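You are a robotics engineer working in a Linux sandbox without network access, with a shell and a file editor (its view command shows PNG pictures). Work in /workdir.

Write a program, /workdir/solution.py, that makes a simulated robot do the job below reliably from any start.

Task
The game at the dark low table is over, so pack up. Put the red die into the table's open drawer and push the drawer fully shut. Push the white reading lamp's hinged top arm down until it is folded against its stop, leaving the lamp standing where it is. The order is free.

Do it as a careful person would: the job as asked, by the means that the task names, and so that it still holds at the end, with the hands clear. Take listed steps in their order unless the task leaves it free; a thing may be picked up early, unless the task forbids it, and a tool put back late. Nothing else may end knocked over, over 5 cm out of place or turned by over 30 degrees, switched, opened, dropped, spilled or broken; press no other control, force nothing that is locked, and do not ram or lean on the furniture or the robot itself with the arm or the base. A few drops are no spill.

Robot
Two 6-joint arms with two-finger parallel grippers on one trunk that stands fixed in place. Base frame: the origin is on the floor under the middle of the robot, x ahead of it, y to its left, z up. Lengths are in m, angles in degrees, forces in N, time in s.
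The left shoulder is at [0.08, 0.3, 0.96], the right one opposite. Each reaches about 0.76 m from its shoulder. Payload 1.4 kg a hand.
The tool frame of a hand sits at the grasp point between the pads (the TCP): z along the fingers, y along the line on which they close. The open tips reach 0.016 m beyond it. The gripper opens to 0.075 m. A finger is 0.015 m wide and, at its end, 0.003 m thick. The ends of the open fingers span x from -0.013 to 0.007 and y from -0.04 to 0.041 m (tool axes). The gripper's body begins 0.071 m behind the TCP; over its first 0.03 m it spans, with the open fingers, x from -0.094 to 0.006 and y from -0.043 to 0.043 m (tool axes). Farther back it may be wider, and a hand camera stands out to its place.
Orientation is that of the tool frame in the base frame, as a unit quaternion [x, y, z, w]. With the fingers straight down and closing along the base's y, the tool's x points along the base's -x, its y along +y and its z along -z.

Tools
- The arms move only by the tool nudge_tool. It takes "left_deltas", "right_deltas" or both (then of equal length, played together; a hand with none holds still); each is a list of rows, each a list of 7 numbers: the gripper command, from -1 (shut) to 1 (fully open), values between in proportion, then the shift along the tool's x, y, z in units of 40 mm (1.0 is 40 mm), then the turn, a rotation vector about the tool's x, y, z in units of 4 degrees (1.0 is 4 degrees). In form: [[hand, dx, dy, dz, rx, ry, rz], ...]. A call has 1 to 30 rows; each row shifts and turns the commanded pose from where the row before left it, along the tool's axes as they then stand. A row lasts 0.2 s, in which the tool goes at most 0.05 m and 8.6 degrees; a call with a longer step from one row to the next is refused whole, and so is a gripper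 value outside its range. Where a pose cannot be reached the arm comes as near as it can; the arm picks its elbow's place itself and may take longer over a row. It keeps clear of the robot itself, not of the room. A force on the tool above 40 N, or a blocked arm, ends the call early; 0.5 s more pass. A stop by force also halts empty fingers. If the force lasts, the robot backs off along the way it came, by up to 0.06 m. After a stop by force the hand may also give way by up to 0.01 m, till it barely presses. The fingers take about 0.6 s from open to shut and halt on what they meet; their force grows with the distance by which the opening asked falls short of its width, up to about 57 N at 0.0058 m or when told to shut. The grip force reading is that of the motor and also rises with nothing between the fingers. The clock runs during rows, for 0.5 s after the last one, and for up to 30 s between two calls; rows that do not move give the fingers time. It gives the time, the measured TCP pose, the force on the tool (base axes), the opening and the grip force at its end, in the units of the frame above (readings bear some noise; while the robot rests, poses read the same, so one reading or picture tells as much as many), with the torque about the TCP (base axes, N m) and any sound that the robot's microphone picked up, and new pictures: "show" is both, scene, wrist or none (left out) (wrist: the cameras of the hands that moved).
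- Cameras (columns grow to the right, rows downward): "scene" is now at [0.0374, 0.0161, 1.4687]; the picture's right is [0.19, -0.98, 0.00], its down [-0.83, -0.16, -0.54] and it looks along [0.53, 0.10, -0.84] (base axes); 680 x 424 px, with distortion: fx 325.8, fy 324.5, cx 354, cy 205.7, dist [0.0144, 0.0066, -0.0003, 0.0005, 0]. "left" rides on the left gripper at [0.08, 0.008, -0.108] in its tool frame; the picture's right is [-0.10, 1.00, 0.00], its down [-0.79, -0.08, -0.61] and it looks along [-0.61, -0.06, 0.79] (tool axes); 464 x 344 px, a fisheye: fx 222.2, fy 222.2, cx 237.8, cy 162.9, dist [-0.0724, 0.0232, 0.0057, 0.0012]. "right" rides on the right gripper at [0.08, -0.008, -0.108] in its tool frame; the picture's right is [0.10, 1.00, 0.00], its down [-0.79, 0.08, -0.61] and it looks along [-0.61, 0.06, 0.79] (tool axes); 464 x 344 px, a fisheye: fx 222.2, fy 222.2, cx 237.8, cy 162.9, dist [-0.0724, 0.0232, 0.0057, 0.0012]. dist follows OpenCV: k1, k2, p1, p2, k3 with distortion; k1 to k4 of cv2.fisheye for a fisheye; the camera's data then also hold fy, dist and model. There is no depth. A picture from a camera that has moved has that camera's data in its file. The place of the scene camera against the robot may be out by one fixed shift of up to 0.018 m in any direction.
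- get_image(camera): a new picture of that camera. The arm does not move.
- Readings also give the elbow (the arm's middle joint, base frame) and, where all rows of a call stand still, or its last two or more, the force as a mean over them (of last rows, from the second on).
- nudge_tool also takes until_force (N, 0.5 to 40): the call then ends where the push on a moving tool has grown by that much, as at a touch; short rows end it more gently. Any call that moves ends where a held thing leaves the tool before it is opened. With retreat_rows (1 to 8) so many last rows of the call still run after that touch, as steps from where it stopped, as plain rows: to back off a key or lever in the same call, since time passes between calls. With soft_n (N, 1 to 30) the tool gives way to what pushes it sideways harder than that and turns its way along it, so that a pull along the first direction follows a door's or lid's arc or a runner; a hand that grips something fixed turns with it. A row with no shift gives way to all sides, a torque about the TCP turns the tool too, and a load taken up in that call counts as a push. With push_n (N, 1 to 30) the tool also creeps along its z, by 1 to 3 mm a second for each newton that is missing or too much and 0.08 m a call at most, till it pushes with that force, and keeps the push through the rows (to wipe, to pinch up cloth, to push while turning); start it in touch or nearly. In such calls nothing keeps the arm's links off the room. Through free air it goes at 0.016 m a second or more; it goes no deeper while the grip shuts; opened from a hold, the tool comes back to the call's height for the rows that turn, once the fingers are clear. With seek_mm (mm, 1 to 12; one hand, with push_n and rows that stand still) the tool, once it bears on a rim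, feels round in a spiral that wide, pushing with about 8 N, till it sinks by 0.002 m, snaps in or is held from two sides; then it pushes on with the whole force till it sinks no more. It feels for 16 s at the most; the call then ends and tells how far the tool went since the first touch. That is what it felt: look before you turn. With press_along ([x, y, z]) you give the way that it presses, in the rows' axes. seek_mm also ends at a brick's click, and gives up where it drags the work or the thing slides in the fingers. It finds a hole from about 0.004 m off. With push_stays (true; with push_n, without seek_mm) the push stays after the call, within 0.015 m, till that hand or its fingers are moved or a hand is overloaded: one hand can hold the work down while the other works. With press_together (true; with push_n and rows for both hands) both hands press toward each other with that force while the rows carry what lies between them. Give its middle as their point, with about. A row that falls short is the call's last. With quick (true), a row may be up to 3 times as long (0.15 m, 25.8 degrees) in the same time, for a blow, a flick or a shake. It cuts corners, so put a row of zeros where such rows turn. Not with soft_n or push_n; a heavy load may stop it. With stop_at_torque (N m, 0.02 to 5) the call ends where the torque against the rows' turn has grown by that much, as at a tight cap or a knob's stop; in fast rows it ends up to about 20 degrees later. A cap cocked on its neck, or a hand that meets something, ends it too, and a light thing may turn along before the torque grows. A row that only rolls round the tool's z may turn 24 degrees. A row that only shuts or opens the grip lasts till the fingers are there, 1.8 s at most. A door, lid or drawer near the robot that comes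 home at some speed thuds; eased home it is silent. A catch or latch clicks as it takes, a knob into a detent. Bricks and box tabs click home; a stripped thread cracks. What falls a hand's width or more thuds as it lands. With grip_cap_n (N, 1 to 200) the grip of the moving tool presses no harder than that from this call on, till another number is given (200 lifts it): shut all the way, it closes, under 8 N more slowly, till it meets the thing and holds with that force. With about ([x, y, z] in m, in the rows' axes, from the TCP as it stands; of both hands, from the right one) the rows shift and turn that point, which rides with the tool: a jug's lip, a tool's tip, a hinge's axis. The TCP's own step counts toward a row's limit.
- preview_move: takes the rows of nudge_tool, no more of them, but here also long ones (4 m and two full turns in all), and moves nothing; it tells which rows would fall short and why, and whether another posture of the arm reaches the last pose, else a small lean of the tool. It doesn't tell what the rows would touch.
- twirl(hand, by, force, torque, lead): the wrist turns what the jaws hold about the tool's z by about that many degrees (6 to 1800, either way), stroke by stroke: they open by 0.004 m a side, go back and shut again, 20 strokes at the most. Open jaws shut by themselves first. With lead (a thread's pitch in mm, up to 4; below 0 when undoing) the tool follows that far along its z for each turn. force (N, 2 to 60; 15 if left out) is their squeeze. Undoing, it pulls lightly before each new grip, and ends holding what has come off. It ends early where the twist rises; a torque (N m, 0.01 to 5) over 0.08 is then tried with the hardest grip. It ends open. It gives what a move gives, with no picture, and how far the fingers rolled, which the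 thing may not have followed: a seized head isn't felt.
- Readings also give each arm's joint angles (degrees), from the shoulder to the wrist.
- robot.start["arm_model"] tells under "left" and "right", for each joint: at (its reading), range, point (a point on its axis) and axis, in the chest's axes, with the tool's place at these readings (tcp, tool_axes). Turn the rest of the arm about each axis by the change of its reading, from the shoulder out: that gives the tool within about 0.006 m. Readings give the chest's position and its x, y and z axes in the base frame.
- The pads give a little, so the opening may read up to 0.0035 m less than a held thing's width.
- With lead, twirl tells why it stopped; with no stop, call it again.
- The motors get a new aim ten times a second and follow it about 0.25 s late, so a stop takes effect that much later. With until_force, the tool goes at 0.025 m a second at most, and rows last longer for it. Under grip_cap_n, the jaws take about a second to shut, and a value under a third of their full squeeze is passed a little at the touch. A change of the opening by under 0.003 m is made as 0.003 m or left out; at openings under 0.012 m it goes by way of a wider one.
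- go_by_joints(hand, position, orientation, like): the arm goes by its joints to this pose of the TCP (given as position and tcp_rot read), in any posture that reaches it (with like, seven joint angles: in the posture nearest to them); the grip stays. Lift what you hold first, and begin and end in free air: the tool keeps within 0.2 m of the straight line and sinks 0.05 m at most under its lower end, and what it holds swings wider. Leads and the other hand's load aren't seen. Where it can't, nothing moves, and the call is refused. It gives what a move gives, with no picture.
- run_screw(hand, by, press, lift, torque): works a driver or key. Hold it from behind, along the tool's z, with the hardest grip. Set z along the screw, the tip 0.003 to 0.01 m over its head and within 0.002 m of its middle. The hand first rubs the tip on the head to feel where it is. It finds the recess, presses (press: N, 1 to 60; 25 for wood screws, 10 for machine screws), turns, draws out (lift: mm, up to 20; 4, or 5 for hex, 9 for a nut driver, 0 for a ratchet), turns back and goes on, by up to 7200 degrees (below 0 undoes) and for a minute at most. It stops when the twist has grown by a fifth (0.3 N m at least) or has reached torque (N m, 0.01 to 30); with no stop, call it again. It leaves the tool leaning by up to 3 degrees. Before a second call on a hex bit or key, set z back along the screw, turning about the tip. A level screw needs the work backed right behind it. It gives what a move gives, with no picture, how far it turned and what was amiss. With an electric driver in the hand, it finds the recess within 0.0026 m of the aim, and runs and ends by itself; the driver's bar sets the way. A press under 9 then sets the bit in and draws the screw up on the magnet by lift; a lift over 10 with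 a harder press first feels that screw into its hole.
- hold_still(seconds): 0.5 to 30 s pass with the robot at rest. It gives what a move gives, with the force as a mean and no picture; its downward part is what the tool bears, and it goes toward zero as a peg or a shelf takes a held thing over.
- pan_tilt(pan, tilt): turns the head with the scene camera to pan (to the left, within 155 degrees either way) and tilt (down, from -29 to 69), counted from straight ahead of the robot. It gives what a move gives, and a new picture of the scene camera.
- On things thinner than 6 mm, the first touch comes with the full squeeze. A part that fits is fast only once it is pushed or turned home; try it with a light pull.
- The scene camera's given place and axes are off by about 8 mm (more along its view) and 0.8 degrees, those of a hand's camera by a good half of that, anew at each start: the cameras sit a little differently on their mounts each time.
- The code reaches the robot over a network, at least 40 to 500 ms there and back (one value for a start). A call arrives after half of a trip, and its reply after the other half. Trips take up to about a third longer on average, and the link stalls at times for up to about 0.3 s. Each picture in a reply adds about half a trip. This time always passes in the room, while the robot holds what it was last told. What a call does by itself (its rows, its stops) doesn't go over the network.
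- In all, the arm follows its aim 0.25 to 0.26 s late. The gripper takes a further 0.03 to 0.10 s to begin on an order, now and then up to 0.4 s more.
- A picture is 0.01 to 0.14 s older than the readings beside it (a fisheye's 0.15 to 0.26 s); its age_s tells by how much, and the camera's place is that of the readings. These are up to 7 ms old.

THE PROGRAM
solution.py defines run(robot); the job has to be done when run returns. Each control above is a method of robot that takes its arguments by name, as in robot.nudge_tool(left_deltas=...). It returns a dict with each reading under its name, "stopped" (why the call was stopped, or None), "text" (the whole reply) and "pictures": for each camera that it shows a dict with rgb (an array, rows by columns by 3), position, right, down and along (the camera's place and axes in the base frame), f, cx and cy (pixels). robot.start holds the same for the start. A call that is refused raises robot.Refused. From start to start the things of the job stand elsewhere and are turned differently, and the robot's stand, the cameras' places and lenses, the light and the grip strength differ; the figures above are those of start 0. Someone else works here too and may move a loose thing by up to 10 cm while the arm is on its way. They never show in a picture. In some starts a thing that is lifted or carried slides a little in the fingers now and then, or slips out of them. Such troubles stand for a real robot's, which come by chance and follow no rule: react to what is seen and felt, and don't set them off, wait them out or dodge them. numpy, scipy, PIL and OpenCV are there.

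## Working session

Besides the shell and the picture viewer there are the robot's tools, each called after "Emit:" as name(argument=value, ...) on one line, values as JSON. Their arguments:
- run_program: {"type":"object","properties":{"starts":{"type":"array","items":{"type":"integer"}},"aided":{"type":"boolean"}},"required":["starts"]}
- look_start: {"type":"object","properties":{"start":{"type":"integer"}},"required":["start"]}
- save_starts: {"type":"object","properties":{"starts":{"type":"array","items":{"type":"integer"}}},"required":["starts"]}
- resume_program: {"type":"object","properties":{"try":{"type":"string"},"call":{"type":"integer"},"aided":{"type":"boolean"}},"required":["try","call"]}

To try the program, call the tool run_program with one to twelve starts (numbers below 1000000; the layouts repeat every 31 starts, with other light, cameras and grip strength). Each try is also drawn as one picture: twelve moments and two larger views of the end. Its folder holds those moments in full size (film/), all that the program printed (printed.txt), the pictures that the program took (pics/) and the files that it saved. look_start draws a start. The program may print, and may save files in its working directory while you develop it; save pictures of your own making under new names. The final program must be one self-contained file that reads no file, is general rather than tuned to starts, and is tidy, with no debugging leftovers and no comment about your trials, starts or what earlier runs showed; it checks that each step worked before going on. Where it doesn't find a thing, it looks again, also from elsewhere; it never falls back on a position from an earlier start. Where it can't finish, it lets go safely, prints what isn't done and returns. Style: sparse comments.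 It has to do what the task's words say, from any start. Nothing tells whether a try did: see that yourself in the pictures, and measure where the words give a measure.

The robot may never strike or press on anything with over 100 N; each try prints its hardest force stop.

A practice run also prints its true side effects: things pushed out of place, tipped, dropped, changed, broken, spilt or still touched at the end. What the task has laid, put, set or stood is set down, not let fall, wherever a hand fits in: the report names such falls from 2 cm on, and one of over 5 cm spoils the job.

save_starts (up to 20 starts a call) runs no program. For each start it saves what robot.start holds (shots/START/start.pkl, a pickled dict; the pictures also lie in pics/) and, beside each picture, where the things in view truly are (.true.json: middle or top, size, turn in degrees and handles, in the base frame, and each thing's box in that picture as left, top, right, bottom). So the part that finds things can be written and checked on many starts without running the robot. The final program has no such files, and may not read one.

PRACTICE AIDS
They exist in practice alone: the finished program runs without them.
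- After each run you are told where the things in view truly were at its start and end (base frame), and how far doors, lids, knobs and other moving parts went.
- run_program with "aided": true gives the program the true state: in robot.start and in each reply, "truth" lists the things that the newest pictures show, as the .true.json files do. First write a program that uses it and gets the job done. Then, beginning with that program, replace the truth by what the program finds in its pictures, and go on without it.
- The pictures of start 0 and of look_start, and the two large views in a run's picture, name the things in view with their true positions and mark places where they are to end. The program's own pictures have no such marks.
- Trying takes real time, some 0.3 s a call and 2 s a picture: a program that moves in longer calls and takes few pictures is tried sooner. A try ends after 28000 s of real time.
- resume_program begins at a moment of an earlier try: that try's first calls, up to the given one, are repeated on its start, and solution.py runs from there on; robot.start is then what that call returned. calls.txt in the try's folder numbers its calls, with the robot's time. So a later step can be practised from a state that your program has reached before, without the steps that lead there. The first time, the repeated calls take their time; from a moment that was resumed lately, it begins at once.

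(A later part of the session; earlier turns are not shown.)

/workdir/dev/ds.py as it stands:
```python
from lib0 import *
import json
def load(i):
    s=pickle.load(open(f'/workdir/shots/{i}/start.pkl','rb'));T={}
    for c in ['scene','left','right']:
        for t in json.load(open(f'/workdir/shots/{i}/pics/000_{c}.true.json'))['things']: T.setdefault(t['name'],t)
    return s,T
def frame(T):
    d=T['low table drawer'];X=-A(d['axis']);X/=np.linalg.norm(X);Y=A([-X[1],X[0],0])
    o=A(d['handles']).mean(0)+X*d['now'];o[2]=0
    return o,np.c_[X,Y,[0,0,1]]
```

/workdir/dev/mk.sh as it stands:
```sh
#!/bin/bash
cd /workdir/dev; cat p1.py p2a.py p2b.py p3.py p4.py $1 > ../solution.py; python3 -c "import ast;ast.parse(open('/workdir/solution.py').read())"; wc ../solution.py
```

```bash
cd /workdir/dev; cat p2b.py; cat hooks_e.py; cat i5.py; cat i6.py
```

```text
# ---- Finding the things

BRIGHT, DARK = (0.45, 0.62, 0.64), (-0.64, -0.7, -0.3)
STAND = [Solid("lamp", rounded([-.085, -.06, TOP], [.0407, .06, .7755], .018, .005), 2, BRIGHT),
         Solid("lamp", rounded([.0107, -.0117, .77], [.0146, .0117, 1.0485], .003), 2, BRIGHT)]
HEAD = [Solid("head", rounded([-.1985, -.0173, -.0052], [0, .0173, .0052], .006, .003), 2, BRIGHT),
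        Solid("head", rounded([-.0066, -.0066, -.0164], [.0066, .0066, .0164], .0066)[:, [0, 2, 1]], 2, BRIGHT)]
LAMP = STAND + HEAD
TABLE = [Solid("table", rounded([-.0035, -.235, .7297], [.756, .235, TOP]), 1),
         Solid("table", rounded([-.0035, -.235, .7297], [-.003, .235, TOP]), 1.5, DARK)]
DRAWER = [Solid("drawer", rounded([-.001, -.184, .661], [.0106, .184, .7214]), 0, DARK),
          Solid("drawer", rounded([.01, -.144, .663], [.28, .144, .7156]), -1)]
CUBE = [Solid("die", rounded([-DIE / 2] * 3, [DIE / 2] * 3, .002, .002), 2)]
FINGER = [np.array([(.005, 0, .0154), (.005, .0033, .0154), (-.003, 0, .0154), (-.003, .001, .0154), (.005, 0, -.06),
                    (.005, .0212, -.06), (-.06, 0, -.06), (-.06, .001, -.06)]),
          np.array([(.005, 0, -.003), (.005, .0016, -.003), (0, 0, -.003), (.005, .02, -.036), (.005, .0283, -.06),
                    (.005, 0, -.06), (0, 0, -.06)])]
FINGERS = [Solid(frame, part * [1, side, 1], 3) for frame, side in (("finger", 1), ("other finger", -1))
           for part in FINGER]
PALM = [Solid("hand", rounded([-.1, -.08, -.2], [.012, .08, -.058]), 4)]
HAND = FINGERS + PALM

# Colours: blur, shade and the shade's spread.
WOOD = 1.5, (-0.71, 0.55, 0.3), (0.3, 0.2, 0.2)
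PLASTIC = 1.0, (0.62, 0.06, 0.13), (0.3, 0.25, 0.25)
CORK = 1.5, (0.36, 0.33, 0.49), (0.25, 0.15, 0.15)
FAR_RED = 1.2, (0.2, 1.0, 0.14), (0.35, 0.25, 0.15)
NEAR_RED = 2.5, (-0.35, 1.15, 0.09), (1.1, 0.3, 0.16)

# By how much the unknowns may be off.
MOUNT = {"mount_x": 0.003, "mount_y": 0.003, "mount_z": 0.007}
FROM_HEAD = {"x": 0.02, "y": 0.02, "z": 0.01, "yaw": 0.025, "sway_x": 0.012, "sway_y": 0.012}
FROM_HAND = {"x": 0.012, "y": 0.012, "z": 0.007, "sway_x": 0.05, "sway_y": 0.05, "sway_z": 0.05}
LAMP_LOOSE = {"lamp_x": 0.012, "lamp_y": 0.012, "lamp_turn": 0.1, "angle": 0.09}
LAMP_TIGHT = {"lamp_x": 0.004, "lamp_y": 0.004, "lamp_turn": 0.025, "angle": 0.025}


def likeness(view, blur, shade, spread):
    """Shades are logarithms of brightness, of red over green and of green over blue, relative to the room's grey."""
    logs = np.log(cv2.GaussianBlur(view.rgb, (0, 0), blur) + 2)
    grey = np.median(logs[(np.ptp(logs, axis=2) < 0.4) & (logs.min(2) > 3.2)], 0)
    shades = (logs - grey) @ [[1, 1, 0], [0, -1, 1], [0, 0, -1]]
    return np.float32(np.exp(-0.5 * (((shades - shade) / spread) ** 2).sum(-1)))


def from_above(view, colour, scene, xs, ys, z):
    pixels = view.pixels(moved(view.frames(scene)["table"], grid(xs, ys, [z]))).reshape(len(xs), len(ys), 2)
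    return view.sample(likeness(view, *colour), pixels) * view.within(pixels)


def find_oblong(view, colour, scene, xs, ys, z, half, rim):
    """Middle and turn of the level oblong that has most of this colour in it and least around it."""
    plan, cell = from_above(view, colour, scene, xs, ys, z), xs[1] - xs[0]
    reach = int((np.hypot(*half) + rim) / cell)
    span = np.arange(-reach, reach + 1) * cell
    options = []
    for turn in radians(np.arange(0, 180, 3)):
        beyond = (abs(grid(span, span) @ turn_z(turn)[:2, :2]) - half).max(1)
        inside, around = beyond < 0, (beyond >= 0) & (beyond < rim)
        kernel = (inside / inside.sum() - 0.6 * around / around.sum()).reshape(len(span), -1)
        scores = cv2.filter2D(plan, -1, kernel, borderType=cv2.BORDER_CONSTANT)
        i, j = np.unravel_index(scores.argmax(), scores.shape)
        options.append((-scores.max(), np.array([xs[i], ys[j]]), turn))
    return cheapest(options)


def find_table(view):
    """The dark top, with its front toward the robot."""
    middle, yaw = find_oblong(view, WOOD, {}, np.arange(-.2, 1.6, .01), np.arange(-1.2, 1.2, .01), TOP,
                              (0.38, 0.235), 0.05)
    yaw -= np.pi * (turn_z(yaw)[:2, 0] @ middle < 0)
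    x, y = middle - 0.377 * turn_z(yaw)[:2, 0]
    return {"x": x, "y": y, "yaw": yaw}


def find_drawer(view, scene):
    """How clearly the front shows where it shows best, clear of the top's shadow, and how far out that is."""
    return max((view.match({**scene, "out": out}, DRAWER, TABLE), out) for out in np.arange(0.06, 0.24, 0.002))


def find_lamp(view, scene):
    """The white base on the top, then the turn and the angle at which the head stands over it."""
    middle, side = find_oblong(view, PLASTIC, scene, np.arange(0, .756, .005), np.arange(-.235, .235, .005), 0.772,
                               (0.063, 0.06), 0.02)
    guesses = []
    for quarter, aside, angle in radians(grid([0, 90, 180, 270], [-8, 0, 8], np.arange(-18, 88, 4))):
        turn = (side + quarter + aside + np.pi) % (2 * np.pi) - np.pi
        x, y = middle + 0.022 * turn_z(turn)[:2, 0]
        guesses.append({**scene, "lamp_x": x, "lamp_y": y, "lamp_turn": turn, "angle": angle})
    return view.fit(max(guesses, key=lambda guess: view.match(guess, LAMP, blur=3)), LAMP_LOOSE, LAMP)


def find_die(view, colour, scene, spots):
    """The spot with a red patch of the die's size on it, or None."""
    frames, red = view.frames(scene), likeness(view, *colour)
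    seen = moved(frames["table"], spots)
    pixels, size = view.pixels(seen)[:, None], view.picture["f"] * DIE / np.linalg.norm(seen, axis=1)
    ring = size[:, None, None] * turn_z(radians(np.arange(0, 360, 30)))[:, :2, 0]
    score = view.sample(red, pixels + 0.25 * ring).mean(1) - np.quantile(view.sample(red, pixels + 1.2 * ring), .7, 1)
    score *= view.within(pixels[:, 0]) & ~hidden(frames, seen, TABLE + LAMP + DRAWER[:1], 1)
    return spots[score.argmax()] if score.max() > 0.3 else None


def die_spots(out):
    """Wherever the die may lie on the top or in the drawer."""
    top = grid(np.arange(0, .756, .005), np.arange(-.232, .235, .004), [TOP + DIE / 2])
    drawer = grid(np.arange(.038, .3, .004) - out, np.arange(-.128, .13, .004), [DRAWER_FLOOR + DIE / 2])
    return np.vstack([top, drawer])


class Eyes:
    """seen is the scene as the head's camera has it. The hands' cameras tell where the table is for the arms."""

    def __init__(self, robot):
        self.robot, self.mounts = robot, {}
        self.seen = self.table = self.lamp = self.die = self.drawer_shows = None

    def head_view(self):
        return View(self.robot.get_image(camera="scene")["pictures"]["scene"])

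    def hand_view(self, arm):
        table, lamp = self.table, self.lamp
        scene = {"x": table.origin[0], "y": table.origin[1], "yaw": table.yaw, "out": table.out,
                 "lamp_x": lamp.place[0], "lamp_y": lamp.place[1], "lamp_turn": lamp.turn, "angle": lamp.angle}
        return View(arm.picture(), arm), {**scene, **self.mounts[arm]}

    def see_mount(self, arm):
        """Learn from the fingers in its picture how the camera sits on the hand."""
        self.mounts[arm] = View(arm.picture(), arm).fit({}, MOUNT, FINGERS, PALM, 3, (5, 3, 0))

    def survey(self):
        for pan, tilt in ((0, 46), (-35, 40), (35, 40), (0, 55), (-70, 46), (70, 46)):
            guess = find_table(View(self.robot.pan_tilt(pan=pan, tilt=tilt)["pictures"]["scene"]))
            x, y, _ = Table(**guess, out=0).world(np.array([0.12, 0, 0]))
            self.robot.pan_tilt(pan=float(np.clip(np.degrees(np.arctan2(y, x)), -90, 90)), tilt=tilt)
            view = self.head_view()
            try:
                seen = view.fit(find_table(view), FROM_HEAD, TABLE)
                seen = find_lamp(view, {**seen, "out": find_drawer(view, seen)[1]})
                seen = view.fit(seen, {**FROM_HEAD, **LAMP_LOOSE, "out": 0.015}, LAMP + TABLE + DRAWER)
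            except Trouble:
                continue
            self.drawer_shows = view.match(seen, DRAWER, TABLE)
            if view.match(seen, TABLE, LAMP) > 0.4 and view.match(seen, LAMP) > 0.55 and self.drawer_shows > 0.35:
                self.seen, self.table = seen, Table(seen["x"], seen["y"], seen["yaw"], seen["out"])
                self.lamp = Lamp(self.table, seen)
                return
        raise Trouble("the table with the lamp is not to be seen")

    def see_lamp(self):
        """Look where the lamp is now. Gives the angle that its head shows, taken by itself."""
        view = self.head_view()
        seen = view.fit({**self.seen, "angle": min(self.lamp.angle, FOLDED)}, LAMP_LOOSE, LAMP)
        if view.match(seen, LAMP) < 0.55:
            seen = find_lamp(view, self.seen)
        if view.match(seen, LAMP) < 0.55:
            raise Trouble("the lamp is not to be seen")
        self.seen = seen
        self.lamp = Lamp(self.table, seen, self.lamp.place[2])
        return view.fit(seen, LAMP_LOOSE, HEAD, blurs=(3, 0))["angle"]

    def sight_lamp(self, arm, reach):
        view, scene = self.hand_view(arm)
        scene = view.fit(scene, {**FROM_HAND, **LAMP_TIGHT}, LAMP + TABLE + DRAWER, HAND)
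        lamp, sighted = self.lamp, Lamp(Table(scene["x"], scene["y"], scene["yaw"], 0), scene)
        shift = (sighted.pivot - lamp.pivot)[:2]
        if view.match(scene, LAMP, HAND) < 0.4 or np.linalg.norm(shift) > reach:
            raise Trouble("the lamp is not where it was")
        self.table.origin[:2] += shift
        lamp.place[2], lamp.turn, lamp.angle = PIVOT + scene["z"], sighted.turn, sighted.angle

    def sight_table(self, arm):
        view, scene = self.hand_view(arm)
        scene = view.fit(scene, FROM_HAND, TABLE + DRAWER + LAMP, HAND)
        if view.match(scene, TABLE + DRAWER, LAMP + HAND) < 0.4:
            raise Trouble("the table is not clear to see")
        self.table.origin[:2] = scene["x"], scene["y"]
        return view, scene

    def see_die(self):
        self.die = find_die(self.head_view(), FAR_RED, self.seen, die_spots(self.table.out))

    def sight_die(self, arm, reach):
        """Find the die within reach of where it was and fit a cube to it, its pips left out."""
        view, scene = self.hand_view(arm)
        around = np.arange(-reach, reach + 1e-6, 0.003)
        spot = find_die(view, NEAR_RED, scene, self.die + grid(around, around, [-.006, 0, .006]))
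        if spot is None:
            raise Trouble("the die is not where it was")
        plain = cv2.GaussianBlur(view.rgb, (0, 0), 0.6)
        view.rgb = cv2.morphologyEx(plain, cv2.MORPH_OPEN, cv2.getStructuringElement(cv2.MORPH_ELLIPSE, (7, 7)))
        size = min(reach / 3, 0.008)
        x, y, z = spot if reach > 0.01 else self.die
        spread = {"die_x": size, "die_y": size, "die_z": size / 2, "die_turn": 0.25}
        fits = [view.fit({**scene, "die_x": x, "die_y": y, "die_z": self.die[2], "die_turn": turn},
                         spread, CUBE, HAND, 2, (3, 2)) for turn in radians([0, 30, 60])]
        best = max(fits, key=lambda fit: view.match(fit, CUBE, HAND))
        self.die = np.array([best["die_x"], best["die_y"], best["die_z"]])
        return self.table.world(self.die), self.table.yaw + best["die_turn"]

    def see_drawer(self):
        """Where the front does not show, the place at which it was last felt counts."""
        shows, out = find_drawer(self.head_view(), self.seen)
        if shows > 0.85 * self.drawer_shows:
            self.table.out = out

    def free_side(self):
        """The side of the drawer away from the coaster that lies in it."""
        xs, ys = np.linspace(0.06 - self.table.out, 0.01, 15), np.arange(-0.12, 0.121, 0.005)
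        return -1 if (from_above(self.head_view(), CORK, self.seen, xs, ys, DRAWER_FLOOR) * ys).sum() > 0 else 1

import os
def run(robot):
    j=Job(_R(robot));j.prepare();j.keep_at(j.fold_lamp,j.lamp_folded,6)
    SP=[(.17,-.018),(.075,-.09),(.25,-.03),(.012,-.06),(.11,-.02),(.27,.05)]
    k=int(abs(robot.start['left_force'][0]*10+robot.start['right_force'][1]*70+robot.start['left_force'][2]*130))%len(SP)
    for t in range(3):
        try:
            j.withdraw();j.see_die();lamp=j.lamp.boxes();opts=[]
            for d in range(len(SP)):
                sp=np.r_[SP[(k+d)%len(SP)],TOP+DIE/2]
                opts+=[(100*d+plan_pick(a,j.table.world(j.die),lamp)[0]+plan_pick(a,j.table.world(sp),lamp)[0],a,sp) for a in j.arms]
            arm,sp=cheapest(opts);j.look([arm],*ON_DRAWER);j.pick(arm);arm.high=(arm.tcp+arm.axes@ON_DIE)[2]-TOP-DIE/2
            j.carry(arm,j.table.world(sp)+arm.high*UP,plan_pick(arm,j.table.world(sp),j.lamp.boxes())[1]);print('The test put it at',sp);break
        except Trouble as e: print('Interrupted:','test',e)
    if BLIND:
        def blind(): j.die=None
        j.see_die=blind
    inside=j.keep_at(j.put_die,j.die_inside,7);print('Done' if inside else 'Not done',j.die)
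BLIND=0
import ds
exec(open('lib.py').read())
class A:
    def __init__(s,n): s.name=n
arms=[A('left'),A('right')];rng=np.random.default_rng(0);tot={}
for i in range(31):
    s,T=ds.load(i);o,R=ds.frame(T)
    if 'dice' not in T: print(i,'no die');continue
    t=Table(o[0],o[1],np.arctan2(R[1,0],R[0,0]),.12);d0=t.local(np.array(T['dice']['centre']))
    l=Lamp(t,dict(lamp_x=.184,lamp_y=-.1,lamp_turn=0,angle=FOLDED));room=t.boxes()+t.drawer_boxes()+l.boxes();res={}
    pl={a:plan_place(a,t,-1,room) for a in arms};n=0
    while n<24:
        a=rng.uniform(0,6.283);p=d0+rng.uniform(.05,.1)*np.array([np.cos(a),np.sin(a),0])
        if p[0]<.01 or abs(p[1])>.225 or l.boxes()[2].distance(t.world(p))<.012: continue
        n+=1;die=t.world(p);turn=rng.uniform(0,1.57)
        picks={a:plan_pick(a,die,l.boxes())[0] for a in arms};costs={a:picks[a]+pl[a][0] for a in arms};direct=np.isfinite(min(costs.values()))
        try: arm=cheapest((costs[a] if direct else picks[a],a) for a in arms)[0]
        except Trouble: res.setdefault('nopick',[]).append(mm(p[:2]));continue
        try:
            spot,axes=pl[arm][1:] if direct else plan_relay(arm,arms,t,l.boxes())
            ax=plan_pick(arm,die,l.boxes(),turn)[1];arm.axes=ax;arm.tcp=die+CARRY*UP-ax@ON_DIE
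            x,y,z=t.local(spot);edge=t.world(np.array([max(x,.025),y,.763+CARRY]))-axes@ON_DIE
            plan_carry(arm,t,edge,axes,l.boxes());res.setdefault('ok' if direct else 'relay',[]).append(0)
        except Trouble: res.setdefault('nocarry',[]).append(mm(p[:2]))
    for k in res: tot[k]=tot.get(k,0)+len(res[k])
    if 'nopick' in res or 'nocarry' in res: print(i,mm(o[:2]),round(np.degrees(t.yaw)),mm(d0[:2]),{k:v for k,v in res.items() if k[:2]=='no'})
print(tot)
exec(open('lib.py').read())
C={(579,-157,-45):[[102,150],[68,178],[124,123],[49,170],[174,87],[150,139],[117,149],[140,132],[142,152],[29,159],[73,180],[112,141],[79,171],[82,124],[32,175],[36,181],[89,192],[49,192],[82,174],[122,105],[119,143],[29,222],[86,172],[84,122],[18,192]],
(508,-16,-45):[[127,210],[124,128],[127,170],[105,180],[114,182],[84,204],[84,207],[119,158],[135,184],[108,207],[72,215],[109,146],[102,161],[99,176]],(582,-199,45):[[194,33]],(508,-228,-45):[[229,-13],[224,-25]],(437,-87,-45):[[202,224],[167,212]]}
if __name__=='__main__':
 for (x,y,yaw),ps in C.items():
  t=Table(x/1e3,y/1e3,radians(yaw),.12);l=Lamp(t,dict(lamp_x=.184,lamp_y=-.1,lamp_turn=0,angle=FOLDED));room=t.boxes()+t.drawer_boxes()
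  for p in ps:
    die=t.world(np.r_[np.array(p)/1e3,.763]);out=[]
    r=min(np.hypot(die[0]-.06,die[1]-s*.3) for s in (1,-1))
    for rolls in ([0],[0,-15,15,-30,30],[-45,45]):
      best=None
      for name in SIDE:
        toward=np.arctan2(die[1]-.3*SIDE[name],die[0]-.06)
        aside,tilt,roll=grid(radians(np.arange(-60,61,10)),radians(np.arange(30,80,2)),radians(rolls)).T
        ax=tool_axes(toward+aside,tilt,roll);q=inverse(name,die-ax@ON_DIE,ax)
        c=clearance(name,q,.04,room,6);ok=workable(name,q,.05,.07)&(c>.003)&(clearance(name,q,.05,l.boxes())>.004)
        if ok.any():
            i=np.where(ok,tilt+abs(roll)+.2*abs(aside),9).argmin();best='%s a%.0f t%.0f r%.0f b%.0f c%.0f'%(name[0],*np.degrees([aside[i],tilt[i],roll[i],q[i,2]]),1000*c[i])
      out.append(best)
    print(x,p,'r %.0f'%(1000*r),out)
```

```bash
cd /workdir/dev; cat p2a.py; cat hooks.py; cat summ.sh; cat lib.py
```

```text
# ---- Fitting the outlines of solids to a picture

def motion(shift=(0, 0, 0), turn=(0, 0, 0)):
    matrix = np.eye(4)
    matrix[:3, :3], matrix[:3, 3] = cv2.Rodrigues(np.array(turn, float))[0], shift
    return matrix


def moved(matrix, points):
    return points @ matrix[:3, :3].T + matrix[:3, 3]


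def rounded(low, high, radius=0.0, bevel=0.0):
    """Points on a box whose upright edges are rounded by radius and whose other edges by bevel."""
    low, high = np.array(low), np.array(high)
    around, up = grid(np.linspace(0, np.pi / 2, 5), np.linspace(0, np.pi / 2, 3)).T
    wide = radius - bevel + bevel * np.cos(up)
    corner = np.c_[wide * np.cos(around), wide * np.sin(around), bevel * np.sin(up)]
    corner += (high - low) / 2 - [radius, radius, bevel]
    return (low + high) / 2 + (grid([-1, 1], [-1, 1], [-1, 1])[:, None] * corner).reshape(-1, 3)


class Solid:
    """A convex part of a thing. tint is how its colour differs from what lies behind it, if that is known."""

    def __init__(self, frame, corners, layer, tint=(0, 0, 0)):
        self.frame, self.layer, self.tint = frame, layer, np.array(tint, float)
        hull = ConvexHull(corners)
        self.planes = hull.equations
        self.faces = np.c_[np.arange(len(hull.simplices)).repeat(3), hull.neighbors.ravel()]
        ends = corners[hull.simplices[:, [[1, 2], [2, 0], [0, 1]]]]
        normals = np.cross(ends[:, 0, 1] - ends[:, 0, 0], ends[:, 1, 1] - ends[:, 1, 0])
        backward = (normals * self.planes[:, :3]).sum(1) < 0
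        ends[backward] = ends[backward, :, ::-1]
        self.ends = ends.reshape(-1, 2, 3)

    def outline(self, eye, step):
        """Points of the outline, about step radians apart as seen from eye, and its direction there."""
        facing = self.planes @ np.r_[eye, 1] > 0
        ends = self.ends[facing[self.faces[:, 0]] & ~facing[self.faces[:, 1]]]
        ways = np.repeat(ends[:, 1] - ends[:, 0], 60, 0) / 60
        points = np.repeat(ends[:, 0], 60, 0) + ways * np.tile(np.arange(60) + 0.5, len(ends))[:, None]
        seen = np.linalg.norm(np.cross(ways, points - eye), axis=1) / ((points - eye) ** 2).sum(1)
        taken = np.diff(np.cumsum(seen) // step, prepend=0) > 0
        return points[taken], ways[taken] / np.linalg.norm(ways[taken], axis=1, keepdims=True)

    def hides(self, eye, points, depth):
        height = self.planes @ np.r_[eye, 1] - 0.0005
        fall = (eye - points) @ self.planes[:, :3].T
        crossing = height / np.where(fall == 0, 1e-12, fall)
        return np.where(fall >= 0, crossing, 0).max(1) < np.where(fall < 0, crossing, depth).min(1)


def hidden(frames, points, screens, depth=np.inf):
    """Which sight lines to these points in the camera's frame meet a solid within depth times their length."""
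    covered = np.zeros(len(points), bool)
    for solid in screens:
        back = np.linalg.inv(frames[solid.frame])
        covered |= solid.hides(back[:3, 3], moved(back, points), depth)
    return covered


class View:
    """A picture. A scene is a dict of the things' places and of how the camera is off from its readings."""

    def __init__(self, picture, arm=None):
        self.picture, self.rgb, self.slopes = picture, np.float32(picture["rgb"]), {}
        camera = motion(picture["position"])
        camera[:3, :3] = np.transpose([picture["right"], picture["down"], picture["along"]])
        self.to_camera = np.linalg.inv(camera)
        self.hand, self.gap = motion(arm.tcp if arm else picture["position"]), arm and arm.width
        if arm:
            self.hand[:3, :3] = arm.axes

    def frames(self, scene):
        """Each thing's frame in the camera's."""
        s = defaultdict(float, scene)
        mount = motion([s["mount_x"], s["mount_y"], s["mount_z"]]) @ self.to_camera
        centre = self.hand[:3, 3]
        base = mount @ motion(centre, [s["sway_x"], s["sway_y"], s["sway_z"]]) @ motion(-centre)
        table = base @ motion([s["x"], s["y"], s["z"]], s["yaw"] * UP)
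        lamp = table @ motion([s["lamp_x"], s["lamp_y"], 0], s["lamp_turn"] * UP)
        gap = self.gap or 0
        return {"base": base, "table": table, "lamp": lamp, "hand": mount @ self.hand,
                "drawer": table @ motion([DRAWER_FACE - s["out"], 0, 0]),
                "head": lamp @ motion(PIVOT * UP, [0, -s["angle"], 0]),
                "die": table @ motion([s["die_x"], s["die_y"], s["die_z"]], s["die_turn"] * UP),
                "finger": mount @ self.hand @ motion([0, gap / 2, 0]),
                "other finger": mount @ self.hand @ motion([0, -gap / 2, 0])}

    def pixels(self, points):
        """Pixels of points in the camera's frame; those behind it land outside the picture."""
        p, k = self.picture, self.picture["dist"]
        x, y, z = np.moveaxis(points, -1, 0)
        if p["model"] == "fisheye":
            off = np.hypot(x, y) + 1e-12
            t = np.minimum(np.arctan2(off, z), 1.6)
            scale = t * np.polyval([*k[::-1], 1], t * t) / off
            x, y = x * scale, y * scale
        else:
            x, y = np.array([x, y]) / np.maximum(z, 1e-3)
            rr = np.minimum(x * x + y * y, 4)
            scale = np.polyval([k[4], k[1], k[0], 1], rr)
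            x, y = (x * scale + 2 * k[2] * x * y + k[3] * (rr + 2 * x * x),
                    y * scale + k[2] * (rr + 2 * y * y) + 2 * k[3] * x * y)
        return np.stack([p["f"] * x + p["cx"], p["fy"] * y + p["cy"]], -1)

    def within(self, pixels):
        inside = ((pixels > 3) & (pixels < np.array(self.rgb.shape[1::-1]) - 4)).all(-1)
        if self.picture["model"] == "fisheye":
            inside &= np.linalg.norm(pixels - [self.picture["cx"], self.picture["cy"]], axis=-1) < 195
        return inside

    def sample(self, image, pixels):
        return cv2.remap(image, np.float32(pixels), None, cv2.INTER_LINEAR)

    def edginess(self, blur, pixels, normals, tints):
        """From 0 to 1, how well the picture's edges at pixels (tries by points) suit the outline."""
        if blur not in self.slopes:
            soft = cv2.GaussianBlur(self.rgb, (0, 0), blur)
            slopes = np.gradient(soft, axis=(1, 0))
            steepest = cv2.dilate(np.linalg.norm(slopes, axis=(0, 3)), np.ones((2 * round(2 * blur) + 1,) * 2))
            scale = cv2.GaussianBlur(steepest + (0.04 * soft.mean(2) + 1.5) / blur, (0, 0), blur)
            self.slopes[blur] = [np.float32(slope / scale[..., None]) for slope in slopes]
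        inward = -sum(self.sample(self.slopes[blur][i], pixels) * normals[:, i, None] for i in (0, 1))
        return np.where(tints.any(1), np.maximum((inward * tints).sum(-1), 0), np.linalg.norm(inward, axis=-1))

    def outline(self, scene, solids, screens, step):
        """The visible outline: its points by solid, its outward normals in the picture, and the tints."""
        frames = self.frames(scene)
        parts, normals, tints = [], [], []
        for solid in solids:
            points, ways = solid.outline(np.linalg.inv(frames[solid.frame])[:3, 3], step / self.picture["f"])
            seen = moved(frames[solid.frame], points)
            pixels = self.pixels(seen)
            others = [other for other in solids + screens if other is not solid and other.layer >= solid.layer]
            keep = self.within(pixels) & ~hidden(frames, seen, others)
            along = (self.pixels(moved(frames[solid.frame], points + 1e-4 * ways)) - pixels)[keep]
            parts.append((solid.frame, points[keep]))
            normals.append(along[:, ::-1] * [-1, 1] / np.linalg.norm(along, axis=1, keepdims=True))
            tints.append(np.tile(solid.tint, (keep.sum(), 1)))
        return parts, np.vstack(normals), np.vstack(tints)

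    def trace(self, scene, parts):
        frames = self.frames(scene)
        return self.pixels(np.vstack([moved(frames[name], points) for name, points in parts]))

    def linear(self, scene, spread, parts):
        """The outline's pixels, and how they move as each unknown changes by its spread."""
        pixels = self.trace(scene, parts)
        changed = [self.trace({**scene, key: scene.get(key, 0) + 0.01 * size}, parts) for key, size in spread.items()]
        return pixels, (np.array(changed) - pixels) / 0.01

    def match(self, scene, solids, screens=(), blur=1.0):
        """How well the outline lies on edges, from 0 to 1."""
        parts, normals, tints = self.outline(scene, solids, list(screens), 3)
        if len(normals) < 4:
            return 0.0
        return self.edginess(blur, self.trace(scene, parts)[None], normals, tints).mean()

    def fit(self, scene, spread, solids, screens=(), step=4, blurs=(8, 5, 3, 0)):
        """The likeliest scene, where spread tells by how much each unknown may differ from the given one."""
        def scene_at(state):
            return {**scene, **{key: scene.get(key, 0) + x * spread[key] for key, x in zip(spread, state)}}

        def prepare(state):
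            parts, normals, tints = self.outline(scene_at(state), solids, list(screens), step)
            if len(normals) < 6:
                raise Trouble("it is not in view")
            return *self.linear(scene_at(state), spread, parts), normals, tints

        def search(blur):
            state, reach = np.zeros(len(spread)), 100
            while blur:
                pixels, rates, normals, tints = prepare(state)
                across = (rates * normals).sum(-1) / reach
                scatter = np.linalg.inv(0.7 * np.eye(len(state)) + across @ across.T / len(normals))
                crowd = np.vstack([state, rng.multivariate_normal(state, scatter, 1500)])
                for _ in range(7):
                    edges = self.edginess(blur, pixels + np.tensordot(crowd - state, rates, 1), normals, tints)
                    best = crowd[np.argsort(0.4 * (crowd ** 2).sum(1) - edges.sum(1))[:50]]
                    crowd = np.vstack([best, rng.choice(best, 300) + 0.6 * np.subtract(*rng.choice(best, (2, 300)))])
                state, reach, blur = best[0], 0.7 * blur, blur // 1.5
            return state

        def polish(state):
            for blur in (1.0, 1.0):
                pixels, rates, normals, tints = prepare(state)
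                across, start = (rates * normals).sum(-1), state
                offsets = np.linspace(-2, 2, 17)[:, None] * blur
                for _ in range(6):
                    now = (state - start) @ across
                    edges = self.edginess(blur, pixels + (now + offsets)[..., None] * normals, normals, tints)
                    pull = edges ** 4 * np.exp(-0.3 * (offsets / blur) ** 2) + 1e-9
                    miss = (pull * offsets).sum(0) / pull.sum(0)
                    weight = pull.max(0) ** 0.5 / (0.5 * blur ** 2 + miss ** 2)
                    normal = (across * weight) @ across.T + np.eye(len(state))
                    state = state + np.linalg.solve(normal, (across * weight) @ miss - state)
            return 0.4 * state @ state - edges[8].sum(), scene_at(state)

        rng = np.random.default_rng(0)
        return cheapest([polish(search(blur)) for blur in blurs])[0]


# ==== dev hooks
import pickle,sys,traceback
_S=dict(n=0,T={},tag='x',arm=None,lines=[])
def _truth():
    T=_S['T']
    if 'low table drawer' not in T or 'reading lamp head' not in T: return None
    dr=T['low table drawer'];X=-np.array(dr['axis']);X/=np.linalg.norm(X);o=np.mean(dr['handles'],0)+X*dr['now'];t=Table(o[0],o[1],np.arctan2(X[1],X[0]),dr['now'])
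    h=T['reading lamp head'];p=t.local(np.array(h['pivot']));ax=h['axis']
    return t,Lamp(t,dict(lamp_x=p[0],lamp_y=p[1],lamp_turn=np.arctan2(-ax[0],ax[1])-t.yaw,angle=-radians(h['now'])))
class _R:
    def __init__(s,r): s._r=r;s._up(r.start)
    def _up(s,r): _S['T'].update({x['name']:x for x in (r.get('truth') or [])})
    def __getattr__(s,n): return getattr(s._r,n)
    def get_image(s,camera):
        r=s._r.get_image(camera=camera);s._up(r);_S['n']+=1;j=_S['job'];a=[x for x in j.arms if x.name==camera]
        f=sys._getframe(1);tags=[]
        while f: tags.append(f.f_code.co_name);f=f.f_back
        tag=[t for t in tags if t[:3] in('see','sig','che','sur','fre')][0]
        est=j.table and dict(table=(*j.table.origin[:2],j.table.yaw,j.table.out),lamp=(j.lamp.place.copy(),j.lamp.turn,j.lamp.angle),die=j.die,seen=j.seen,mount=a and j.mounts.get(a[0]))
        pickle.dump(dict(tag=tag,pics=r['pictures'],truth=dict(_S['T']),est=est,arm=a and (a[0].name,a[0].tcp,a[0].axes,a[0].width) or None),open('k%03d_%s.pkl'%(_S['n'],tag.replace('_','')),'wb'))
        return r
def _mm(v): return (np.array(v)*1000).round().astype(int).tolist()
def _wrap(name,after):
    f=getattr(Job,name)
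    def g(s,*a,**k):
        r=f(s,*a,**k);after(s,*a);return r
    setattr(Job,name,g)
def _lamp(tag):
    def p(s,*a):
        T=_truth();l=s.lamp;t='%s ang %.1f turn %.1f at %s'%(tag,np.degrees(l.angle),np.degrees(l.turn),_mm(l.place-PIVOT*UP))
        if T: t+=' | true %.1f %.1f %s griperr %s'%(np.degrees(T[1].angle),np.degrees(T[1].turn),_mm(T[1].place[:2]),_mm((l.on_head(.176,l.angle)-T[1].on_head(.176,T[1].angle))@T[0].axes))
        print(t)
    return p
def _table(s,*a):
    T=_truth();print('table',_mm(s.table.origin[:2]),'out',_mm(s.table.out),T and ('err',_mm((s.table.origin-T[0].origin)@T[0].axes),'yaw %.1f'%np.degrees(s.table.yaw-T[0].yaw),_mm(T[0].out)) or '','home',s.home)
def _die(s,*a):
    T=_truth();d=_S['T'].get('dice')
    print('die',s.die is not None and _mm(s.die),T and d and s.die is not None and ('err',_mm((s.table.world(s.die)-d['centre'])@T[0].axes)) or '',a and ('tcp',_mm((a[0].tcp+a[0].axes@ON_DIE-s.table.world(s.die))@s.table.axes)) or '')
_pc=plan_carry
def plan_carry(arm,table,goal,axes,boxes):
    try: return _pc(arm,table,goal,axes,boxes)
    except Trouble:
        pickle.dump((arm.name,arm.tcp,arm.axes,goal,axes),open('carry.pkl','wb'));raise
_se=Arm.settle;_S['set']=[]
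def _settle(s,tcp,axes,within=.002):
    e=[];miss=np.zeros(3)
    for _ in range(5):
        e.append(int(1000*np.linalg.norm(tcp-s.tcp)));miss,last=tcp-s.tcp,miss
        if np.linalg.norm(tcp-s.tcp)<within: break
        s.correct(s.tcp+miss*(.6 if miss@last<0 else 1),axes)
    else: e.append(int(1000*np.linalg.norm(tcp-s.tcp)))
    _S['set'].append(e)
Arm.settle=_settle
_c=Arm.correct
def _correct(s,tcp,axes,step=.01):
    q0=s.posture();m0=inverse(s.name,s.tcp,s.axes)[0];e0=tcp-s.tcp;r0=Rotation.from_matrix(axes@s.axes.T).as_rotvec()
    _c(s,tcp,axes,step);d=lambda v:np.degrees(v).round(1).tolist()
    open('trace.txt','a').write('%s %s n%d err %s rot %s q %s lag %s cmd %s got %s -> %s F %s\n'%(s.name,sys._getframe(1).f_code.co_name,_S['n'],_mm(e0),d(r0),d(m0),d(q0-m0),d(s.posture()-q0),d(inverse(s.name,s.tcp,s.axes)[0]-m0),_mm(tcp-s.tcp),s.force.round().tolist()))
Arm.correct=_correct
_m=Arm.move
def _move(s,*a,**k):
    f=sys._getframe(1)
    if f.f_code.co_name=='shut_drawer':
        L=f.f_locals;T=_truth()
        open('push.txt','a').write('now %.0f force %.1f sliding %.1f still %d lag %s bias %s read %s true %s\n'%(1000*L['now'],L['force'],L['sliding'],L['still'],_mm((s.aim[0]-s.tcp)@L['table'].axes),_mm(L['bias']@L['table'].axes),(s.force@L['table'].axes).round(1).tolist(),T and _mm(T[0].out)))
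    if f.f_code.co_name=='turn_head':
        L=f.f_locals;l=L['lamp'];A=turn_z(l.yaw);t0=s.tcp;q0=inverse(s.name,s.tcp,s.axes)[0];end='BLOCK'
        try: _m(s,*a,**k);end=''
        finally:
            T=None
            if 0: cv2.imwrite('w%02d.png'%np.degrees(L['now']),s.robot._r.get_image(camera=s.name)['pictures'][s.name]['rgb'][::-1,::-1,::-1])
            if ONLY and _S['T']: s.robot._up(s.robot._r.get_image(camera='scene'));T=_truth()
            i=np.maximum(L['lags'],L['most_lag']).argmin();q=inverse(s.name,a[0],a[1])[0];d=lambda v:np.degrees(v).round().astype(int).tolist()
            open('fold.txt','a').write('now %.1f tq %.2f load %s asked %d %s after %d J %s w %d r %d F %s %s %s\n'%(np.degrees(L['now']),L['torque'],(L['loads'][i]@A).round()[[0,2]].tolist(),1000*L['lags'][i],_mm((a[0]-t0)@A),1000*np.linalg.norm(a[0]-s.tcp),np.round(s.joints).astype(int)[[1,3,4]].tolist(),1000*s.width,1000*np.linalg.norm(s.tcp+s.axes@L['hold']-l.pivot),(s.force@A).round().tolist(),T and 'true %.1f %.1f %s'%(np.degrees(T[1].angle),np.degrees(T[1].turn),_mm(T[0].local(np.array(_S['T']['reading lamp head']['pivot']))-[.184,-.1,PIVOT])),end))
        return
    _m(s,*a,**k)
Arm.move=_move
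_bo=Job.back_off
def _back(s,arm):
    try: _bo(s,arm)
    except Trouble as t: print('Interrupted:','back_off',t);raise
Job.back_off=_back
_f=Arm.follow
def _follow(s,tcps,axes,*a,**k):
    t0,a0,aim0=s.tcp,s.axes,s.aim
    try: _f(s,tcps,axes,*a,**k)
    except Trouble:
        print(' stop: lag before',_mm(np.linalg.norm(aim0[0]-t0)),'asked',_mm(np.linalg.norm(tcps[-1]-t0)),'step',_mm(np.linalg.norm(tcps[-1]-aim0[0])),'dq',np.degrees(inverse(s.name,tcps[-1],axes[-1])-inverse(s.name,t0,a0))[0].round().tolist(),'rot %.0f'%np.degrees(Rotation.from_matrix(a0.T@axes[-1]).magnitude()),'F',s.force);raise
Arm.follow=_follow
_wrap('see_lamp',_lamp('see'));_wrap('sight_lamp',_lamp('sight'));_wrap('turn_head',lambda s,arm,pose,hold,end:print(' pushed to %.1f hinge %.2f lag %.0f'%(np.degrees(s.lamp.angle_of(arm.tcp+arm.axes@hold)),s.hinge,1000*np.linalg.norm(arm.aim[0]-arm.tcp))))
for _n in('survey','sight_table','see_drawer'): _wrap(_n,_table)
_wrap('see_die',_die);_wrap('sight_die',_die);_wrap('pick',lambda s,arm:print(' grip',arm.name,_mm(arm.width)))
_init=Job.__init__
def _i(s,r): _init(s,r);_S['job']=s
Job.__init__=_i
_print=print
def print(*a):
    if a and a[0]=='Interrupted:': a=a+([(f.name,f.lineno) for f in traceback.extract_tb(sys.exc_info()[2]) if f.name!='g'][1:5],)
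    t=' '.join(map(str,a));_S['lines'].append(t);open('log.txt','a').write(t+'\n')
    if t[:4] in('Inte','Done','Not ','Noth','The '): _print(t.replace('; the commanded pose is now the measured one',''))
_run=run
ONLY=0
def run(robot):
    if ONLY:
        j=Job(_R(robot));j.prepare();j.keep_at(j.fold_lamp,j.lamp_folded,5);return
    _run(_R(robot));open('log.txt','w').write('\n'.join(_S['lines']+[str(_S['set'])]))
#!/bin/bash
cd /workdir/runs; for d in $1_start*; do echo "$d: $(grep -c BLOCK $d/fold.txt)B $(grep -E 'pushed' $d/log.txt | awk '{printf "%s/%s ",$3,$5}') see $(grep '^see' $d/log.txt | awk '{printf "%s ",$3}')| $(grep -E '^die|grip' $d/log.txt | grep -v tcp | sed 's/die //; s/ //g' | tr '\n' ' ')"; done
import pickle,sys,glob,numpy as np,cv2
exec(open('/workdir/dev/p1.py').read()+open('/workdir/dev/p2a.py').read()+open('/workdir/dev/p2b.py').read()+open('/workdir/dev/p3.py').read())
class FA:
    def __init__(s,a): s.name,s.tcp,s.axes,s.width=a
def load(f):
    d=pickle.load(open(f,'rb'));d['pic']=list(d['pics'].values())[0];d['view']=View(d['pic'],d['arm'] and FA(d['arm']));return d
def est(d):
    e=d['est'];x,y,yaw,out=e['table'];p,turn,ang=e['lamp']
    return {**dict(x=x,y=y,yaw=yaw,out=out,lamp_x=p[0],lamp_y=p[1],lamp_turn=turn,angle=ang),**(e['mount'] or {})}
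def mm(v): return (np.array(v)*1000).round().astype(int).tolist()
def shades(view,blur):
    logs=np.log(cv2.GaussianBlur(view.rgb,(0,0),blur)+2)
    grey=np.median(logs[(np.ptp(logs,axis=2)<0.4)&(logs.min(2)>3.2)],0)
    return (logs-grey)@[[1,1,0],[0,-1,1],[0,0,-1]]
def scores(view,colour,scene,spots):
    frames, red = view.frames(scene), likeness(view, *colour)
    seen = moved(frames["table"], spots)
    pixels, size = view.pixels(seen)[:, None], view.picture["f"] * DIE / np.linalg.norm(seen, axis=1)
    ring = size[:, None, None] * turn_z(radians(np.arange(0, 360, 30)))[:, :2, 0]
    a,b=view.sample(red, pixels + 0.25 * ring).mean(1),np.quantile(view.sample(red, pixels + 1.2 * ring), .7, 1)
    ok=view.within(pixels[:, 0]) & ~hidden(frames, seen, TABLE + LAMP + DRAWER[:1], 1)
    return a,b,ok,pixels[:,0],ring
```

```bash
cd /workdir/dev; cp p3.py p3_v1.bak; cp p4.py p4_v1.bak; cp p1.py p1_v1.bak; cp p2b.py p2b_v1.bak; ./mk.sh; cp ../solution.py ../solution_v1.bak; python3 i6.py; cat ed.py
```

```text
 1213  7402 59350 ../solution.py
579 [102, 150] r 719 ['r a-30 t70 r0 b16 c5', 'r a-30 t70 r0 b16 c5', 'r a-10 t54 r45 b12 c6']
579 [68, 178] r 727 ['r a-20 t66 r0 b15 c19', 'r a-20 t66 r0 b15 c19', None]
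579 [124, 123] r 708 [None, 'r a-10 t52 r30 b13 c4', 'r a-10 t50 r45 b11 c10']
579 [49, 170] r 712 ['r a-10 t56 r0 b15 c18', 'r a-10 t56 r0 b15 c18', 'r a-10 t52 r45 b16 c8']
579 [174, 87] r 708 [None, 'r a-10 t52 r30 b13 c3', 'r a-10 t50 r45 b11 c10']
579 [150, 139] r 736 [None, None, None]
579 [117, 149] r 726 [None, None, None]
579 [140, 132] r 724 [None, None, 'r a-10 t56 r45 b13 c4']
579 [142, 152] r 742 [None, None, None]
579 [29, 159] r 693 ['r a0 t50 r0 b19 c18', 'r a0 t50 r0 b19 c18', 'r a-10 t46 r45 b16 c13']
579 [73, 180] r 731 ['r a-20 t68 r0 b14 c14', 'r a-20 t68 r0 b14 c14', None]
579 [112, 141] r 717 [None, 'r a-30 t64 r15 b14 c8', 'r a-10 t54 r45 b17 c6']
579 [79, 171] r 726 ['r a-20 t66 r0 b17 c10', 'r a-20 t66 r0 b17 c10', None]
579 [82, 124] r 687 ['r a0 t48 r0 b18 c5', 'r a0 t48 r0 b18 c5', 'r a-10 t44 r45 b15 c15']
579 [32, 175] r 709 ['r a0 t54 r0 b14 c10', 'r a0 t54 r0 b14 c10', 'r a0 t52 r-45 b15 c11']
579 [36, 181] r 716 ['r a0 t56 r0 b12 c5', 'r a0 t56 r0 b12 c5', 'r a0 t54 r-45 b12 c8']
579 [89, 192] r 749 [None, None, None]
579 [49, 192] r 731 ['r a-10 t64 r0 b16 c15', 'r a-10 t64 r0 b16 c15', None]
579 [82, 174] r 730 ['r a-20 t68 r0 b16 c6', 'r a-20 t68 r0 b16 c6', None]
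579 [122, 105] r 692 [None, 'r a0 t48 r-15 b10 c7', 'r a0 t46 r-45 b10 c13']
579 [119, 143] r 722 [None, 'r a-30 t64 r30 b17 c4', 'r a-10 t56 r45 b17 c4']
579 [29, 222] r 750 ['r a0 t72 r0 b12 c7', 'r a0 t72 r0 b12 c7', None]
579 [86, 172] r 730 ['r a-20 t72 r0 b24 c4', 'r a-20 t72 r0 b24 c4', None]
579 [84, 122] r 686 ['r a0 t48 r0 b19 c5', 'r a0 t48 r0 b19 c5', 'r a-10 t44 r45 b16 c15']
579 [18, 192] r 719 ['r a0 t58 r0 b17 c18', 'r a0 t58 r0 b17 c18', 'r a-10 t54 r45 b14 c6']
508 [127, 210] r 733 [None, None, None]
508 [124, 128] r 689 ['r a0 t48 r0 b15 c5', 'r a0 t48 r0 b15 c5', 'r a-10 t44 r45 b11 c15']
508 [127, 170] r 717 [None, 'l a0 t56 r30 b14 c7', 'l a-10 t54 r45 b16 c6']
508 [105, 180] r 701 ['l a0 t52 r0 b17 c16', 'l a0 t52 r0 b17 c16', 'l a0 t50 r-45 b18 c10']
508 [114, 182] r 710 ['l a0 t54 r0 b12 c6', 'l a0 t54 r0 b12 c6', 'l a0 t52 r-45 b13 c8']
508 [84, 204] r 691 ['l a0 t50 r0 b21 c30', 'l a0 t50 r0 b21 c30', 'l a0 t46 r-45 b11 c13']
508 [84, 207] r 693 ['l a0 t50 r0 b19 c30', 'l a0 t50 r0 b19 c30', 'l a-10 t46 r45 b16 c13']
508 [119, 158] r 706 ['l a0 t54 r0 b19 c3', 'l a0 t54 r0 b19 c3', 'r a0 t54 r-45 b13 c6']
508 [135, 184] r 730 [None, None, None]
508 [108, 207] r 714 ['l a0 t56 r0 b15 c8', 'l a0 t56 r0 b15 c8', 'l a-10 t52 r45 b11 c8']
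508 [72, 215] r 685 ['l a0 t48 r0 b20 c30', 'l a0 t48 r0 b20 c30', 'l a-10 t44 r45 b17 c15']
508 [109, 146] r 692 ['l a0 t50 r0 b20 c17', 'r a0 t50 r-30 b11 c9', 'r a0 t50 r-45 b18 c10']
508 [102, 161] r 691 ['l a0 t48 r0 b11 c25', 'r a-20 t56 r30 b18 c4', 'r a-10 t52 r45 b14 c8']
508 [99, 176] r 694 ['l a0 t50 r0 b18 c24', 'l a0 t50 r0 b18 c24', 'l a-10 t46 r45 b15 c13']
582 [194, 33] r 688 ['r a0 t48 r0 b17 c5', 'r a0 t48 r0 b17 c5', 'r a-10 t44 r45 b13 c15']
508 [229, -13] r 609 [None, 'r a-30 t32 r-15 b15 c28', 'r a-20 t30 r-45 b19 c21']
508 [224, -25] r 598 [None, 'r a-30 t30 r-30 b16 c25', 'r a-20 t30 r-45 b30 c21']
437 [202, 224] r 716 [None, None, 'r a0 t54 r-45 b12 c6']
437 [167, 212] r 690 ['r a0 t48 r0 b13 c5', 'r a0 t48 r0 b13 c5', 'r a0 t46 r-45 b14 c13']
def sub(f,a,b):
    s=open(f).read();assert s.count(a)==1,(f,a,s.count(a));open(f,'w').write(s.replace(a,b))
```

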